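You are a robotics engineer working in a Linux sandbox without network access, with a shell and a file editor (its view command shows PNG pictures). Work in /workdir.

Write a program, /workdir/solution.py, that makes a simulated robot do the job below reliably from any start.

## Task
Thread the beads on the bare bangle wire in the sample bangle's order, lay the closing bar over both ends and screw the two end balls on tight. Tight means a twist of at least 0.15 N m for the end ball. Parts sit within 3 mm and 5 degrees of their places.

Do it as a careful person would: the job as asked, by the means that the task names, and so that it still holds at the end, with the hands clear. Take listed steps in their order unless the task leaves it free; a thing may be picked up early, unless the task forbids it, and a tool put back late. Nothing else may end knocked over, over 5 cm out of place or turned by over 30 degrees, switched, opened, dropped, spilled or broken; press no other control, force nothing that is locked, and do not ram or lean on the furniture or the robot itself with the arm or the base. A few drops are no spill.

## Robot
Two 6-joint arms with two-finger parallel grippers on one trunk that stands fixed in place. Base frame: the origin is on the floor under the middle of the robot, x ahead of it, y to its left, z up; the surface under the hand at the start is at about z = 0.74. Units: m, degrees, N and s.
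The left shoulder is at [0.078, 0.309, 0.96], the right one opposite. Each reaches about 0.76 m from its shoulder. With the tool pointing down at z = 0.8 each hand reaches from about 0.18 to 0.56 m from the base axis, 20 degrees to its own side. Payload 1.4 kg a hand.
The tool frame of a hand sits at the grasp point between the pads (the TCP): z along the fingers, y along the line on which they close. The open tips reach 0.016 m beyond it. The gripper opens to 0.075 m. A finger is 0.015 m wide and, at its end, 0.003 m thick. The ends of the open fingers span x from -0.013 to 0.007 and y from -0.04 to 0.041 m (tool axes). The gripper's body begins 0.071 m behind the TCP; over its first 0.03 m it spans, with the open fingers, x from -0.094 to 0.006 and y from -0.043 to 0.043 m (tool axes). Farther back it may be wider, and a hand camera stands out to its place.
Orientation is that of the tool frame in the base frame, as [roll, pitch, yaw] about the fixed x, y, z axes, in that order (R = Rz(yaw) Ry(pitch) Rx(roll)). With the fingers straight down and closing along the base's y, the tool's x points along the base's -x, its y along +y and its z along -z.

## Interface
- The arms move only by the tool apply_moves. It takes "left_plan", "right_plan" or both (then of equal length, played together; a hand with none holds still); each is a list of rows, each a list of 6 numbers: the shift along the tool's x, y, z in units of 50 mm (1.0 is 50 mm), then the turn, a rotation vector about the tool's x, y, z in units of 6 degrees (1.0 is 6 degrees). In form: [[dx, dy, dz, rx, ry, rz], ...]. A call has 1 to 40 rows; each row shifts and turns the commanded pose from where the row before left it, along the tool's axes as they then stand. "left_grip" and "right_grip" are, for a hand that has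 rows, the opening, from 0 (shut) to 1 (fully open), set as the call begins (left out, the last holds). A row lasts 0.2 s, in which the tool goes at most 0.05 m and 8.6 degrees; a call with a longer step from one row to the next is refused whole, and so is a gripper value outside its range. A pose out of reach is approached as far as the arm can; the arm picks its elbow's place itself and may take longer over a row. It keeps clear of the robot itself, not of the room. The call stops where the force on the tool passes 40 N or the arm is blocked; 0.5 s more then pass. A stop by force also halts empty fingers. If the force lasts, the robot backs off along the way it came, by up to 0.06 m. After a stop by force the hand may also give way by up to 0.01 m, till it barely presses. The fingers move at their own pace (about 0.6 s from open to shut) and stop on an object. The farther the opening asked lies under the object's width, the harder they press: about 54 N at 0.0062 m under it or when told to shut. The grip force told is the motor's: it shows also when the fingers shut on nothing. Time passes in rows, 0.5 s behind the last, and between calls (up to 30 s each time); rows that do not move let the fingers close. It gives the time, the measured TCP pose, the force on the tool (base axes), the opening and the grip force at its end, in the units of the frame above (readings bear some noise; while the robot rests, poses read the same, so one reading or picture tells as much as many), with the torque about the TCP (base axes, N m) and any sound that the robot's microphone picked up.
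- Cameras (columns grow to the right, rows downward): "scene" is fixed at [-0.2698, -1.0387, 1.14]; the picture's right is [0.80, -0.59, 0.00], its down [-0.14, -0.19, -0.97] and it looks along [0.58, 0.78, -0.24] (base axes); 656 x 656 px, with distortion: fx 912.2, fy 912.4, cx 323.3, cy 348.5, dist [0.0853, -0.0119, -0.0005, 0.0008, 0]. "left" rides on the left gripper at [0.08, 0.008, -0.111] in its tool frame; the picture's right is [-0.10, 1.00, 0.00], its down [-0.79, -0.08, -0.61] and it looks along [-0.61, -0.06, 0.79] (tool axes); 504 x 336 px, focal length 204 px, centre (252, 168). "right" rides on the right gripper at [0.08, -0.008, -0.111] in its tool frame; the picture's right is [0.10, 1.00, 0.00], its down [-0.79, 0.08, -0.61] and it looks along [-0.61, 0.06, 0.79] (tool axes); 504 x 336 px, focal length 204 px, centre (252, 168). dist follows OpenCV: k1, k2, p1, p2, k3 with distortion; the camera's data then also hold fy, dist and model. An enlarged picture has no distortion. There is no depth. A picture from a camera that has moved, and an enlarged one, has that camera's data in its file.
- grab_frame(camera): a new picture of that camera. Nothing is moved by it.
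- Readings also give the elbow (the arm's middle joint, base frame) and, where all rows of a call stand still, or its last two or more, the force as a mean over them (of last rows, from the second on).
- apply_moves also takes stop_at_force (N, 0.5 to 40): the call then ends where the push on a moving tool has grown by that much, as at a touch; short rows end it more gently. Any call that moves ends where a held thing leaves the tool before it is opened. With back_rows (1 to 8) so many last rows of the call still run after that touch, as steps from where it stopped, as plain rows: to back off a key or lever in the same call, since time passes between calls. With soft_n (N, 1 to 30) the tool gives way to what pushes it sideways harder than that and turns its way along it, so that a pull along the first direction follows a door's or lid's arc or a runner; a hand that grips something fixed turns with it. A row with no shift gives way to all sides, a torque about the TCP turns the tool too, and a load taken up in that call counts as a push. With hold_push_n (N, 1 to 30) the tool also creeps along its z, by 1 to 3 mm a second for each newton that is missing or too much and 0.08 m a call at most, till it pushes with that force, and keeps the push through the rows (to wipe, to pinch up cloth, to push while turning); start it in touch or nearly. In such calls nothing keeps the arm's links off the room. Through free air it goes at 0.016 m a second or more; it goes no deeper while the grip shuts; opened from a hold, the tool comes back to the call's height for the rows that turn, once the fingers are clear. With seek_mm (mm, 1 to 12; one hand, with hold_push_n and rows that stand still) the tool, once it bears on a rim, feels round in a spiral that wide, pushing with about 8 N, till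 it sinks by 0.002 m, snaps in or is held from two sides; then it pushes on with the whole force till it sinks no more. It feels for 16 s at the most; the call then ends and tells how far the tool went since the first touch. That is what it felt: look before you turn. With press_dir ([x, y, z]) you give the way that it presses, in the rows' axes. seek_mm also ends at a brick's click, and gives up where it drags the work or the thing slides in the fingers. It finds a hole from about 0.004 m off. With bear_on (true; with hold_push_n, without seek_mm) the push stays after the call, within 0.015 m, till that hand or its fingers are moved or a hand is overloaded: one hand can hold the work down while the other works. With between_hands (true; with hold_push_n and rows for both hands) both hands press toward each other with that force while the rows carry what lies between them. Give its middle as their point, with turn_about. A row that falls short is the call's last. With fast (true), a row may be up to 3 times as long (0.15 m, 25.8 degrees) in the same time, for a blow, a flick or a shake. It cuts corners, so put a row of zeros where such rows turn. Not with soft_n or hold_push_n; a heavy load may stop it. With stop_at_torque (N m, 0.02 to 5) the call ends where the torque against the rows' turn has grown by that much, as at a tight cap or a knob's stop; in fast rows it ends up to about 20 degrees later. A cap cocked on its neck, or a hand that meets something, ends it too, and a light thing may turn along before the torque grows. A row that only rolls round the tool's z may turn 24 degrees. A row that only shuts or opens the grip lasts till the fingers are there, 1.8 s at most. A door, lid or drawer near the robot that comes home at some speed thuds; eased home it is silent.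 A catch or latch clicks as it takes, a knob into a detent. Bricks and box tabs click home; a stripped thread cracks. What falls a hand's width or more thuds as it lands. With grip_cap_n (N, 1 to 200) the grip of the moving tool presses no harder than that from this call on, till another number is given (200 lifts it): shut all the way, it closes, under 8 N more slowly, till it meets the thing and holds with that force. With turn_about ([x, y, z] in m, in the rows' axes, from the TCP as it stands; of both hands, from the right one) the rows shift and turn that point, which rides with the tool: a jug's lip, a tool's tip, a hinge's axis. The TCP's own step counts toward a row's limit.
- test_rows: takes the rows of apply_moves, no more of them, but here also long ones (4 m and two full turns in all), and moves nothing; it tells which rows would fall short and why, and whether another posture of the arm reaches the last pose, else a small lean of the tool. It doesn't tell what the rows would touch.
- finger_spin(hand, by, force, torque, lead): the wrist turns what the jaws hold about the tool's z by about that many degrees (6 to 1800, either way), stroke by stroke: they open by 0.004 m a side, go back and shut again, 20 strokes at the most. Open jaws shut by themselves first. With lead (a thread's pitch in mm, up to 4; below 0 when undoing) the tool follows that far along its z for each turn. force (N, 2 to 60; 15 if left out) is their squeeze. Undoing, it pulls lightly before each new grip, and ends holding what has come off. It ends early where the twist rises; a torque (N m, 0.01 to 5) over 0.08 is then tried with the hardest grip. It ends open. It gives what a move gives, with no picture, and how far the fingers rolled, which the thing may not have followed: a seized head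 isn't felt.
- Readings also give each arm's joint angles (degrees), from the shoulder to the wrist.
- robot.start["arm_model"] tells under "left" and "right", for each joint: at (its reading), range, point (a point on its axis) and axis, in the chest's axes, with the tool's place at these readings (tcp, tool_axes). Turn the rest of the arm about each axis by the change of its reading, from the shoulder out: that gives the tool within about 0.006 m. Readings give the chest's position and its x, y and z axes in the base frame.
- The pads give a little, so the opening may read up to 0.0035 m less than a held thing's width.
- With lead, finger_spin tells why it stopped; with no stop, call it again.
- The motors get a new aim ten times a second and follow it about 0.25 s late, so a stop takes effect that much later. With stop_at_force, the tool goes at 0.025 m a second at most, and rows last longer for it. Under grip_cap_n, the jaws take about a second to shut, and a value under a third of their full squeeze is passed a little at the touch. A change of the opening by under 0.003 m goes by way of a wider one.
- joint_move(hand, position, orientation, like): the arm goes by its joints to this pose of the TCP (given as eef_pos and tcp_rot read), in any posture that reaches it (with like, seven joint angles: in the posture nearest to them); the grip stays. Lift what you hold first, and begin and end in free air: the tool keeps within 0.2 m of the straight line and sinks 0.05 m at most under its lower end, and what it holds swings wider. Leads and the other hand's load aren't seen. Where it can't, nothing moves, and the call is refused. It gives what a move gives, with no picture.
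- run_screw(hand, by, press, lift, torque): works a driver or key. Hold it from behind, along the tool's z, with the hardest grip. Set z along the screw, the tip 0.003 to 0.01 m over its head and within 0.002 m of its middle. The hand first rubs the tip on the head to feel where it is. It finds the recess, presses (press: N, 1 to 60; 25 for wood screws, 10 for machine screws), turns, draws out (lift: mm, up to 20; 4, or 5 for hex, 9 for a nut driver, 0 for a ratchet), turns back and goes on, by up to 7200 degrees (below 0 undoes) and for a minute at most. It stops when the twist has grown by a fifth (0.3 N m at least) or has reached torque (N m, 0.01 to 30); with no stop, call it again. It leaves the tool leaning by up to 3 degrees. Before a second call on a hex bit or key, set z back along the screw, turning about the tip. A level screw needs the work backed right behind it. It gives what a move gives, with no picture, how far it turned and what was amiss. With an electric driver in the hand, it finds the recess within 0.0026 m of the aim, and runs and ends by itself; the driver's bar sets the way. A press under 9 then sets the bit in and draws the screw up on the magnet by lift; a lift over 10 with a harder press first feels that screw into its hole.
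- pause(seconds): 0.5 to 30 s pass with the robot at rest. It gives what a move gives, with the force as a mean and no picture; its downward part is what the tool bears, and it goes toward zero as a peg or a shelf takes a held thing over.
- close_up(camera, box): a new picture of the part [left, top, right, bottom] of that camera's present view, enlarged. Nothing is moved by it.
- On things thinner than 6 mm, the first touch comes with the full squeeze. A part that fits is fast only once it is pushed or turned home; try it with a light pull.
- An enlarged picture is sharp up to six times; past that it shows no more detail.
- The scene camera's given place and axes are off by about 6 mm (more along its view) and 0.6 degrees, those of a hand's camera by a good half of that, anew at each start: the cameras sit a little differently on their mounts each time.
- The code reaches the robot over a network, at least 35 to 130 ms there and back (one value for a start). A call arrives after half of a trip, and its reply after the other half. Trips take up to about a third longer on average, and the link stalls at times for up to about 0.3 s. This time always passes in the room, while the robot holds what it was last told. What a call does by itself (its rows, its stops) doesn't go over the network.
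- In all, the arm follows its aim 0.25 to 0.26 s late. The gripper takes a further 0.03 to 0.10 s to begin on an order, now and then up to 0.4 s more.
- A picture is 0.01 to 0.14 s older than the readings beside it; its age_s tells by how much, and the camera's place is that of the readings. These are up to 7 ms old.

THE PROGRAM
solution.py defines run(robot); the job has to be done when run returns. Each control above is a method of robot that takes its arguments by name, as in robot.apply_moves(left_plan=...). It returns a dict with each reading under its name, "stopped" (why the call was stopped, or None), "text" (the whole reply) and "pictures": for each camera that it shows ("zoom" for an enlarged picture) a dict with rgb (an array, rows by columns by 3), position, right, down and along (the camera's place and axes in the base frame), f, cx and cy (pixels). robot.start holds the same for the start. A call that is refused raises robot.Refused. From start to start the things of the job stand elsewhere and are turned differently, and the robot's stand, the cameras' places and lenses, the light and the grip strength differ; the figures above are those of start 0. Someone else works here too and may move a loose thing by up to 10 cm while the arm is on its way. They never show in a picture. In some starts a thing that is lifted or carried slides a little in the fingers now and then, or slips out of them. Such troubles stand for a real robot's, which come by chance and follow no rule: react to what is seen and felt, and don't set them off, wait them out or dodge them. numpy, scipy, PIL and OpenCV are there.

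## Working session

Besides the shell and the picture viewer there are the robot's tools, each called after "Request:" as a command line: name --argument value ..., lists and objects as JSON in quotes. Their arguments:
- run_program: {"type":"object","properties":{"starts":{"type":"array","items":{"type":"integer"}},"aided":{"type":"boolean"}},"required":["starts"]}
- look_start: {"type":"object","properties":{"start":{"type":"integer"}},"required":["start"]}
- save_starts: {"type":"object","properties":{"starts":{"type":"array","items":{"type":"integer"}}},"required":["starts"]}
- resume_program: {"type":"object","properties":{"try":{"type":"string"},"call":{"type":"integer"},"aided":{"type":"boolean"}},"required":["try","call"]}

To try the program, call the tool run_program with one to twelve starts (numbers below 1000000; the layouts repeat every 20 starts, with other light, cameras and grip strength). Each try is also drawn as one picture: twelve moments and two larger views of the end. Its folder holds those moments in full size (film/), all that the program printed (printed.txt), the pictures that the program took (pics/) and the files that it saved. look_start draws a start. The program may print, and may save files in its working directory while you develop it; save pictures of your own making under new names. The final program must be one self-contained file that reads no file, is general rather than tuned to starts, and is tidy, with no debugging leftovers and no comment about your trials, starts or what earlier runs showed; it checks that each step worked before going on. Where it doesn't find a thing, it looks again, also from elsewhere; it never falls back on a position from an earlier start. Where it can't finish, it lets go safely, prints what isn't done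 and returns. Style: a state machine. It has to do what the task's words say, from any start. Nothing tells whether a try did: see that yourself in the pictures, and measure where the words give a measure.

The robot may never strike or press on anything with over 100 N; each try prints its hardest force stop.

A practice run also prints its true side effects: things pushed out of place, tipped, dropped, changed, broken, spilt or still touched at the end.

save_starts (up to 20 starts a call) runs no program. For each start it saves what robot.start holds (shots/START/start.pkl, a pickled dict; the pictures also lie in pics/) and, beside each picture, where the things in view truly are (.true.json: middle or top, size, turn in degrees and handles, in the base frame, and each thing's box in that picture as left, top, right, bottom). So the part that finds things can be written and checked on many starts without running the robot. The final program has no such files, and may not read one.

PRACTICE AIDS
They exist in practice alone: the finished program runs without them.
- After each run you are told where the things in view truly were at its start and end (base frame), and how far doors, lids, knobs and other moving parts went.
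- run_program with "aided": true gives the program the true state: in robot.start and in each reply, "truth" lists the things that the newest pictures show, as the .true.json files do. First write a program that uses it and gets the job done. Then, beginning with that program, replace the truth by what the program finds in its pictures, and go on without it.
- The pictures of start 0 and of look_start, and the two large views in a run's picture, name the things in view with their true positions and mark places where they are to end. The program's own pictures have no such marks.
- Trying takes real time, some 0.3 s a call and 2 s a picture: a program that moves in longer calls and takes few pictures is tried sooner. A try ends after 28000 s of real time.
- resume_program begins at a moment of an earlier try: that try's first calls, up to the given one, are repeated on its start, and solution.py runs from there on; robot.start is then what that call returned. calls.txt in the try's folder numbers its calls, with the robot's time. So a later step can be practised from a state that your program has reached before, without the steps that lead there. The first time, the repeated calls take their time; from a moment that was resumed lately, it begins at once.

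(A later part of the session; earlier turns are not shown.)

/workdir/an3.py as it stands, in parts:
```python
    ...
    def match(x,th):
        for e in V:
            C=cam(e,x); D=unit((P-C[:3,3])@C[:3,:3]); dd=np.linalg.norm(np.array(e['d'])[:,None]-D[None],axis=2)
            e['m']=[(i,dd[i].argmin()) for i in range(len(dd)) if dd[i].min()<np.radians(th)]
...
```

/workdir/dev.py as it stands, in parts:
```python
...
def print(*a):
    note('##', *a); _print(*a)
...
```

```bash
cd /workdir && sed -n 1720,2023p solution.py
```

```text
            calibrate(views, sightings, FULL_OPENING)
            self.calibrated = True
        top = TopView(views, FULL_OPENING)
        if not (swing and self.bangle):
            self.table.find_fixtures(top)
            self.table.parts = []
        self.table.find_parts(top, sightings)
        return self.find_wire

    def find_wire(self):
        """Find the bangle that is being made, and go on from what is on it and in the hand."""
        yaw_before = self.bangle.yaw
        view = next(self.bangle_views(range(-60, 61, 4)), None)
        if view is None:
            raise Trouble('the wire is not in sight')
        if not self.table.sample.count:
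            return self.read_sample
        if self.holding:
            return self.lift
        if not self.bangle.wears(self.bangle.count, view):
            return self.choose
        # The stand holds against more than the twist asked for, so a ball that has turned it along is tight.
        tight = self.failed == 'tighten' and yaw_before - self.bangle.yaw > 10
        return self.measure_swing if self.bangle.next.kind == 'ball' and not tight else self.advance

    def read_sample(self):
        """Read the order of the beads off the sample."""
        sample_bangle = Bangle(self.table.sample.frame)
        sample_bangle.count = len(sample_bangle.places)
        for arm, goal in itertools.islice(front_poses(self.arms, sample_bangle, 48), 4):
            self.travel(arm, goal)
            view = arm.look_at(sample_bangle.corners, 0.02)
            found = sample_bangle.find(view, range(-15, 16, 5))
            kinds = [sample_bangle.part_at(i).kind_in(view) for i in range(BEAD_COUNT)]
            if found and all(kinds):
                for bead, kind in zip(self.bangle.places, kinds):
                    bead.kind = 'yellow' if kind == 'ball' else kind
                self.table.sample = sample_bangle
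                return self.choose
        raise Trouble('the sample cannot be read')

    def choose(self):
        """Choose the part that goes on next: for each end, the one that lies most to its side."""
        fitting = [part for part in self.table.parts if part.kind == self.bangle.next.kind]
        if not fitting:
            raise Trouble(f'no {self.bangle.next} is in sight')
        if self.part not in fitting or self.troubles % 4 == 3:
            self.part = max(fitting, key=lambda part: self.bangle.end * part.position[1] - (part is self.part))
        return self.inspect_bar if self.part.kind == 'bar' else self.inspect

    def inspect(self):
        """Look closely at a round part: is it still there, and how does it lie?"""
        part, found = self.part, []
        for elevations in ((58, 70, 50, 40, 33), (80, 70, 45, 36)):
            poses = list(itertools.islice(view_poses(self.arms, self.table, part, elevations), 1 + self.troubles % 3))
            for arm, goal in poses[-1:]:
                self.travel(arm, goal, FULL_OPENING)
                view = arm.look_at(part.position, 0.04)
                found += [(view, point) for kind, point in self.table.update(view, part.position, 0.03)
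                          if kind == part.kind and norm(point - part.position) < 0.012][:1]
            if not found or part.is_bead and not self.troubles:
                break
        support = part.fit_lie(found) if found else 0
        self.table.parts = [other for other in self.table.parts if other is not part] + [part] * (support > 0.33)
        if support > 0.33:
            return self.plan
        self.table.update(self.arm.look_at(part.position, 0.12), part.position, 0)
        raise Trouble(f'the {part} is not where it was')

    def inspect_bar(self):
        """Look closely at the closing bar: is it still there, and how does it lie?"""
        bar = self.part
        for arm, goal in itertools.islice(view_poses(self.arms, self.table, bar, (58, 70, 45)), 3):
            self.travel(arm, goal, FULL_OPENING)
            view = arm.look_at(bar.position, 0.065)
            fit = find_bar(view, bar.position, heading(bar.frame[:3, 0]), 0.0003)
            if fit.support > 0.45:
                height = max(fit.position[2], self.table.ground(fit.position) + bar.height / 2)
                bar.frame = pose(fit.frame[:3, :3], meet_level(view.eye, fit.position - view.eye, height))
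                return self.plan
        self.table.parts.remove(bar)
        raise Trouble('the closing bar is not where it was')

    def plan(self):
        """Choose a hand and a grasp for the part."""
        self.grasps += 1
        if self.grasps > GRASPS_A_PART:
            return self.give_up
        self.grasp = plan_grasp(self.arms, self.table, self.part)
        return self.pick if self.grasp else self.drag

    def drag(self):
        """Draw a part that cannot be grasped nearer, with a fingertip on its top."""
        part = self.part
        arm, goal, shift = plan_drag(self.arms, self.table, part)
        self.travel(arm, shifted(goal, 0.035 * UP + shift / 2), FULL_OPENING)
        arm.settle(shifted(goal, 0.012 * UP), 0.002)
        arm.grip(FULL_OPENING)
        expected = part.position
        if not self.see_lying(0.011):
            raise Trouble(f'the {part} is not where it was')
        goal = shifted(goal, part.position - expected)
        arm.settle(shifted(goal, 0.004 * UP), 0.001)
        arm.move(shifted(goal, -0.001 * UP), step=0.003, rest=1, free=False, press=1)
        arm.move(*[shifted(goal, t * shift - 0.001 * UP) for t in np.linspace(0.1, 1, 10)], rest=1, free=False, press=1)
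        arm.nudge(0.02 * UP, step=0.005)
        part.frame = shifted(part.frame, shift)
        return self.choose

    def pick(self):
        """Go down on the part, led by the hand's camera, and shut the fingers: gently at first, lest it spring out."""
        arm, part, grasp = self.grasp.arm, self.part, self.grasp
        part.tried.append(grasp.rotation)
        self.travel(arm, grasp.tool_over(0.03), grasp.opening)
        seen = self.see_lying(0.011)
        for height, within in ((0.012, 0.003), (0.0, 0.001), (0.0, 0.001)):
            if not seen:
                raise Trouble(f'the {part} is not where it was')
            arm.settle(grasp.tool_over(height), within)
            seen = self.see_lying(0.004)
            if norm((local(arm.here, part.position) - grasp.point)[::2]) < (0.004 if part.kind == 'bar' else 0.0027):
                break
        else:
            raise Trouble(f'the fingers do not get round the {part}')
        if part.depth < 0.005:
            arm.move(grasp.tool_over(-0.001), free=False, press=1.5)
        for squeeze in (TOUCH_GRIP_N, CARRY_GRIP_N):
            arm.grip(0.0, grip_cap_n=squeeze)
        grasp.saw(np.linalg.inv(arm.here) @ part.frame)
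        if arm.width < 0.008:
            raise Trouble(f'the fingers missed the {part}')
        self.holding = True
        self.table.parts.remove(part)
        return self.lift

    def lift(self):
        """Lift the part, and see whether it is held so that it can go on the wire."""
        self.travel(self.arm, self.arm.nearest(shifted(self.arm.here, 0.035 * UP), self.arm.joints))
        self.see_held(self.arm.look_at(place(self.grasp.held_at, self.part.shape.points), 0.01), 0.005)
        self.yaw = self.grasp.delivery(self.bangle, self.troubles)
        return self.set_down if self.yaw is None or self.part.kind != self.bangle.next.kind else self.line_up

    def set_down(self):
        """Lay the part on a free spot, turned so that it can be taken better."""
        self.lay_down(regrasp=True)
        return self.survey if self.failed == 'find_wire' else self.choose

    def line_up(self):
        """Bring the part over the wire, and find both by the hand's camera."""
        arm, grasp, bangle = self.arm, self.grasp, self.bangle
        is_bar = self.part.kind == 'bar'
        over = self.part.height / 2 * UP - 0.018 * is_bar * level(bangle.yaw)
        self.travel(arm, grasp.tool_for(self.yaw, bangle.tip(bangle.end) + over + 0.018 * UP))
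        for reach, gap in ((0.009, 0.008), (0.005, None)):
            body = place(grasp.held_at, self.part.shape.points)
            if self.part.is_bead:
                view = arm.look_at([bangle.tip(1), bangle.tip(-1), *body], reach + 0.008)
                found = bangle.find_end(view, reach, [body])
            else:
                view = arm.look_at([bangle.tip(1) - 0.04 * UP, bangle.tip(-1) - 0.04 * UP, *body], reach + 0.008)
                found = bangle.find(view, range(-4, 5, 4))
            if not found:
                raise Trouble('the wire is not where it was')
            if bangle.count == BAR_INDEX + 1 and gap and not bangle.wears(BAR_INDEX, view):
                bangle.count = BAR_INDEX
                raise Trouble('the closing bar has come off')
            self.see_held(arm.look_at(body, 0.01) if self.part.kind == 'ball' else view, 0.004)
            self.yaw += is_bar * wrap(bangle.yaw + 90 - self.yaw, 180)
            if gap:
                arm.settle(grasp.tool_for(self.yaw, bangle.tip(bangle.end) + over + gap * UP), 0.002)
        return self.start_ball if self.part.kind == 'ball' else self.thread

    def thread(self):
        """Lower a bead or the bar on the wire. If it lands on the tip, slide it till it sinks, or try nearby."""
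        arm = self.arm
        usual = [-0.0011, 0] if self.part.is_bead else [0.0024, 0.0011 * level(self.yaw - self.bangle.yaw)[1]]
        for ahead, aside in usual + THREADING_TRIES:
            arm.settle(self.over_wire([ahead, aside, 0.002]), 0.0008)
            aim = np.array([ahead, aside, -0.008])
            for _ in range(3):
                arm.move(self.over_wire(aim), step=0.003, rest=1, free=False)
                if -0.0075 < self.off_wire()[2] < -0.003:
                    arm.move(self.over_wire(aim - 0.004 * UP), step=0.003, rest=1, free=False)
                if self.off_wire()[2] < -0.0065:
                    self.let_go()
                    return self.check
                aim += [0.0015, aside - self.off_wire()[1], 0]
            arm.move(self.over_wire([*self.off_wire()[:2], 0.003]), step=0.004, free=False)
        raise Trouble(f'the {self.part} does not go on the wire')

    def start_ball(self):
        """Press the ball lightly on the thread and turn it in. It has caught if it withstands a light pull."""
        arm, ahead = self.arm, (-0.0005, -0.002, 0.001)[self.troubles % 3]
        arm.settle(self.over_wire([ahead, 0, 0.002]), 0.0006)
        arm.move(self.over_wire([ahead, 0, -0.0015]), step=0.002, rest=1, free=False, press=1.0)
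        arc = [self.over_wire([ahead, 0, -0.0015], -angle) for angle in range(5, FIRST_STROKE + 1, 5)]
        arm.move(*arc, rest=1, free=False, press=2.0)
        for pull in (0.005, 0.007, 0.008):
            arm.move(self.over_wire([*self.off_wire()[:2], pull], -FIRST_STROKE), step=0.003, rest=1, free=False)
            if self.off_wire()[2] > 0.0035:
                raise Trouble('the end ball has not caught the thread')
        self.let_go()
        return self.measure_swing

    def measure_swing(self):
        """Find the ball from the end, the middle and the start of the hand's swing round it."""
        swing = self.swing = Swing(self.arms, self.bangle.tip(self.bangle.end) + 0.006 * UP)
        self.travel(swing.arm, swing.tool_at(swing.last, 0.014), SWING_OPENING)
        yaws, seen = np.linspace(swing.last, swing.first, 3), []
        for yaw, above in zip(yaws, (0.01, 0.004, 0.004)):
            self.swing_to(yaw, above)
            seen.append(swing.ball_at(yaw))
        swing.curve, self.turned = np.polyfit(yaws, seen, 2), 0
        return self.run_down

    def run_down(self):
        """Turn the ball down its thread in long strokes, till it meets its seat."""
        if self.turned > 360 * MOST_TURNS:
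            raise Trouble('the end ball does not come to its seat')
        return self.tighten if self.stroke(180, 8, TURNING_GRIP_N, SEAT_TWIST_NM) else self.run_down

    def tighten(self):
        """Turn the ball tight, slowly. It is tight if it withstands at least the proof twist under two grips."""
        withstood = self.stroke(19.5, 1.5, FULL_GRIP_N, TIGHTENING_TWIST_NM)
        for _ in range(1 if withstood else 2):
            if not self.stroke(7.5, 1.5, FULL_GRIP_N, PROOF_TWIST_NM):
                raise Trouble('the end ball is not tight yet')
        self.arm.nudge(0.03 * UP, step=0.01)
        return self.check

    def check(self):
        """See whether the part has come to rest in its place."""
        if not any(self.bangle.wears(self.bangle.count, view) for view in self.bangle_views(range(-12, 13, 4))):
            raise Trouble(f'the {self.bangle.next} is not on the bangle')
        return self.advance

    def advance(self):
        """Count the part as done."""
        self.bangle.count += 1
        self.troubles, self.surveys, self.grasps, self.failed = 0, 0, 0, None
        return self.choose if self.bangle.count < len(self.bangle.places) else self.finish

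    def recover(self):
        """Back off, and look again at whatever the failed step has left in doubt."""
        if self.holding and self.arm.width > 0.008:
            return self.draw_back
        if self.holding:
            lost_at = self.grasp.held_at
            self.part.frame = upright(heading(lost_at[:3, 0]), [*lost_at[:2, 3], TABLE_Z + RADIUS])
            self.table.parts.append(self.part)
        self.let_go()
        if not self.bangle or self.failed in ('survey', 'find_wire', 'read_sample', 'choose', 'check'):
            return self.survey
        at_the_table = self.failed in ('inspect', 'inspect_bar', 'drag', 'pick', 'lift', 'set_down')
        return self.choose if at_the_table else self.find_wire

    def draw_back(self):
        """Raise the held part for a new try. A ball that does not come along is on its thread after all."""
        arm, before = self.arm, self.arm.here
        arm.nudge(0.011 * UP, step=0.004, rest=1, free=False)
        if self.failed == 'start_ball' and arm.here[2, 3] - before[2, 3] < 0.005:
            arm.move(before, free=False)
            self.let_go()
            return self.find_wire
        if self.failed == 'find_wire' or self.troubles % 4 == 0:
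            return self.set_down
        return self.find_wire if self.failed == 'line_up' else self.lift

    def give_up(self):
        """Put down what is in the hand, take the hands away and tell what is left to do."""
        try:
            if self.holding:
                self.lay_down(regrasp=False)
            else:
                self.let_go()
            if self.bangle:
                self.travel(self.arm, park_pose(self.arm))
        except self.setbacks as trouble:
            print(f'The hand is not clear: {trouble}')
        if self.bangle and self.table.sample.count:
            print('Not done:', ', '.join(str(part) for part in self.bangle.places[self.bangle.count:]))
        else:
            print('Not done: the beads, the closing bar and the end balls')

    def finish(self):
        """Look over the whole bangle once more, and take the hands away."""
        arms, bangle = sorted(self.arms, key=lambda a: a is not self.arm), self.bangle
        doubtful = range(bangle.count)
        for arm, goal in itertools.islice(front_poses(arms, bangle, 48), 3):
            if doubtful:
                self.travel(arm, goal, FULL_OPENING)
                view = arm.look_at(bangle.corners)
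                bangle.find(view, range(-12, 13, 4))
                doubtful = [index for index in doubtful if not bangle.wears(index, view)]
        self.travel(self.arm, park_pose(self.arm))
        if doubtful:
            print('Not seen in place at the end:', ', '.join(str(bangle.places[index]) for index in doubtful))
        else:
            print('Done: the beads match the sample, the bar is on and both end balls are tight')


def run(robot):
    job = Job(robot)
    job.run(job.survey)
```

```bash
cd /workdir && python3 - <<'E'
import glob,re,os
from PIL import Image, ImageDraw
ds=sorted(glob.glob('runs/046_*'))
W=400;H=400
out=Image.new('RGB',(W*4,H*3))
for i,d in enumerate(ds):
    ps=sorted([p for p in glob.glob(d+'/pics/*') if not p.endswith('.json')],key=lambda p:int(re.match(r'\d+',os.path.basename(p)).group()))
    z=[p for p in ps if 'zoom' in p] or ps
    print(d,len(ps),z[-1] if z else None)
    if not z: continue
    im=Image.open(z[-1]).convert('RGB'); im.thumbnail((W,H))
    out.paste(im,((i%4)*W,(i//4)*H))
    ImageDraw.Draw(out).text(((i%4)*W+4,(i//4)*H+4),d[-4:],fill=(255,255,0))
out.save('final_ends.png')
E
```

```text
runs/046_start1000 211 runs/046_start1000/pics/865_zoom.png
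runs/046_start1001 248 runs/046_start1001/pics/894_zoom.png
runs/046_start1002 219 runs/046_start1002/pics/896_zoom.png
runs/046_start1003 216 runs/046_start1003/pics/866_zoom.png
runs/046_start1004 200 runs/046_start1004/pics/783_zoom.png
runs/046_start1006 236 runs/046_start1006/pics/988_zoom.png
runs/046_start1009 207 runs/046_start1009/pics/837_zoom.png
runs/046_start1014 214 runs/046_start1014/pics/820_zoom.png
runs/046_start1016 212 runs/046_start1016/pics/837_zoom.png
runs/046_start1017 237 runs/046_start1017/pics/998_zoom.png
runs/046_start1018 212 runs/046_start1018/pics/841_zoom.png
runs/046_start1019 209 runs/046_start1019/pics/885_zoom.png
```

View /workdir/final_ends.png

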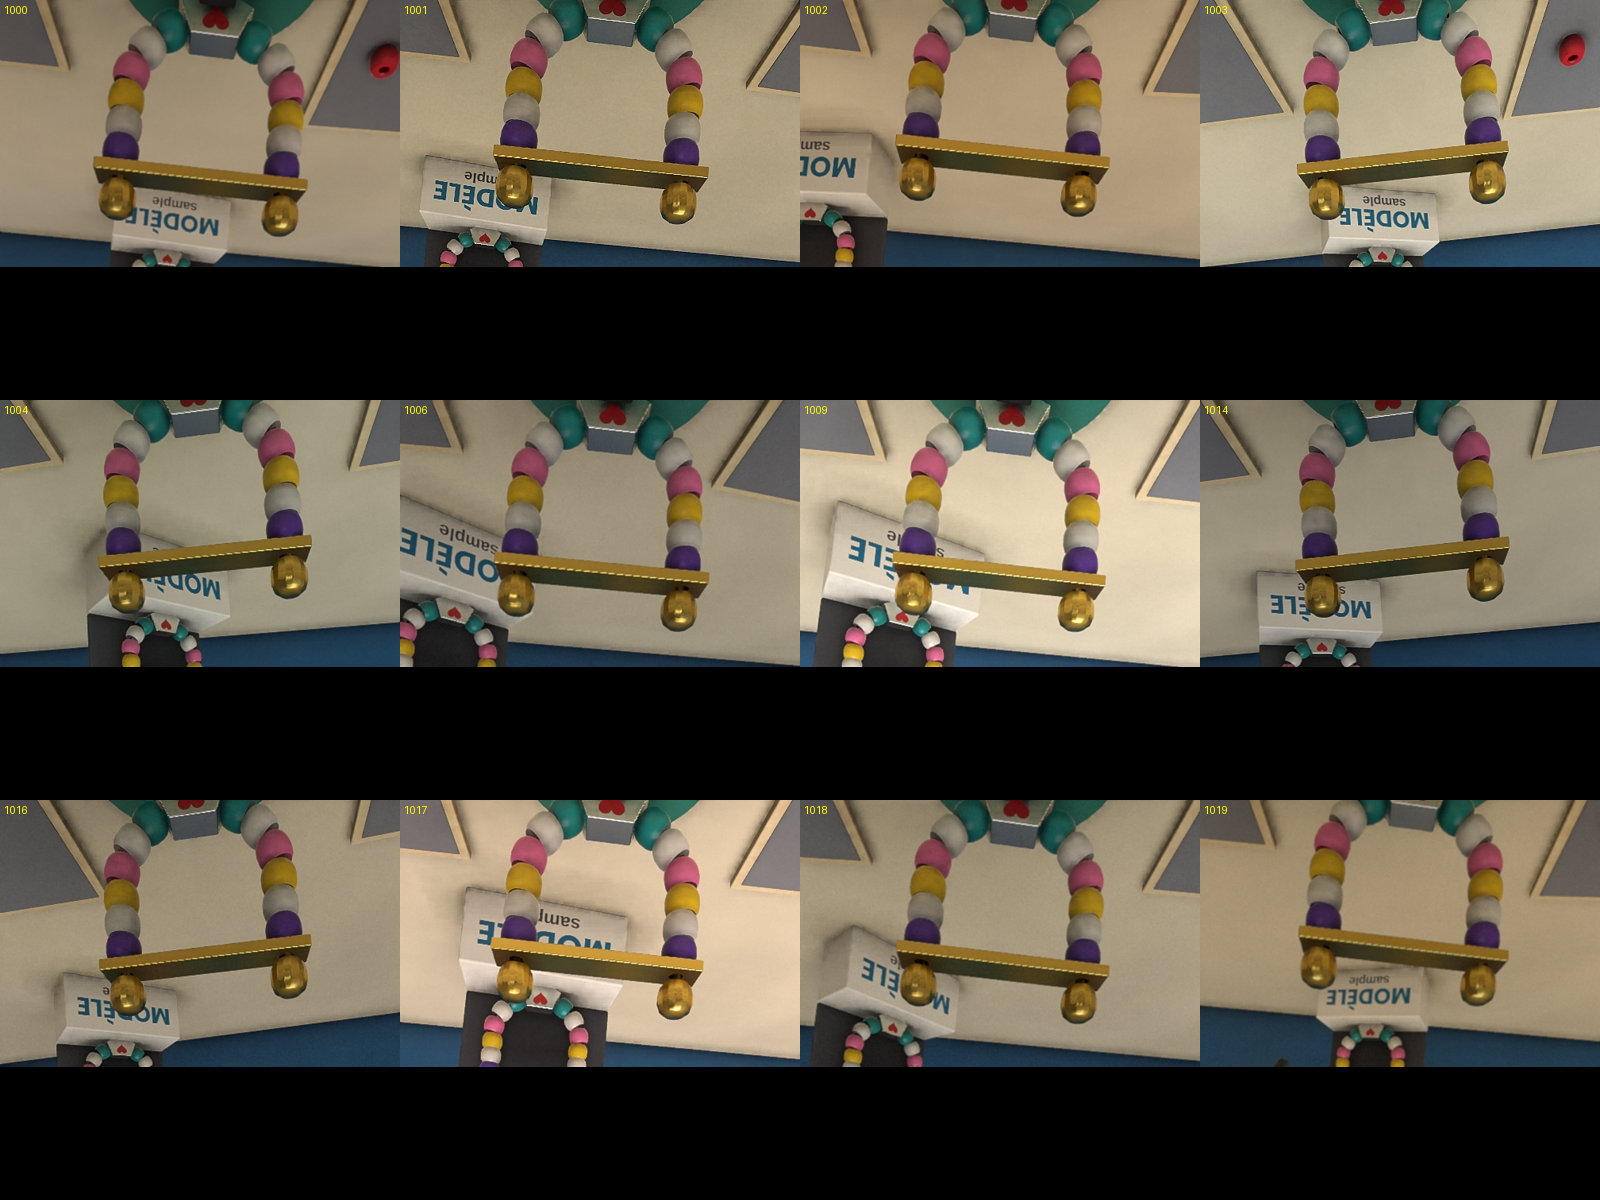

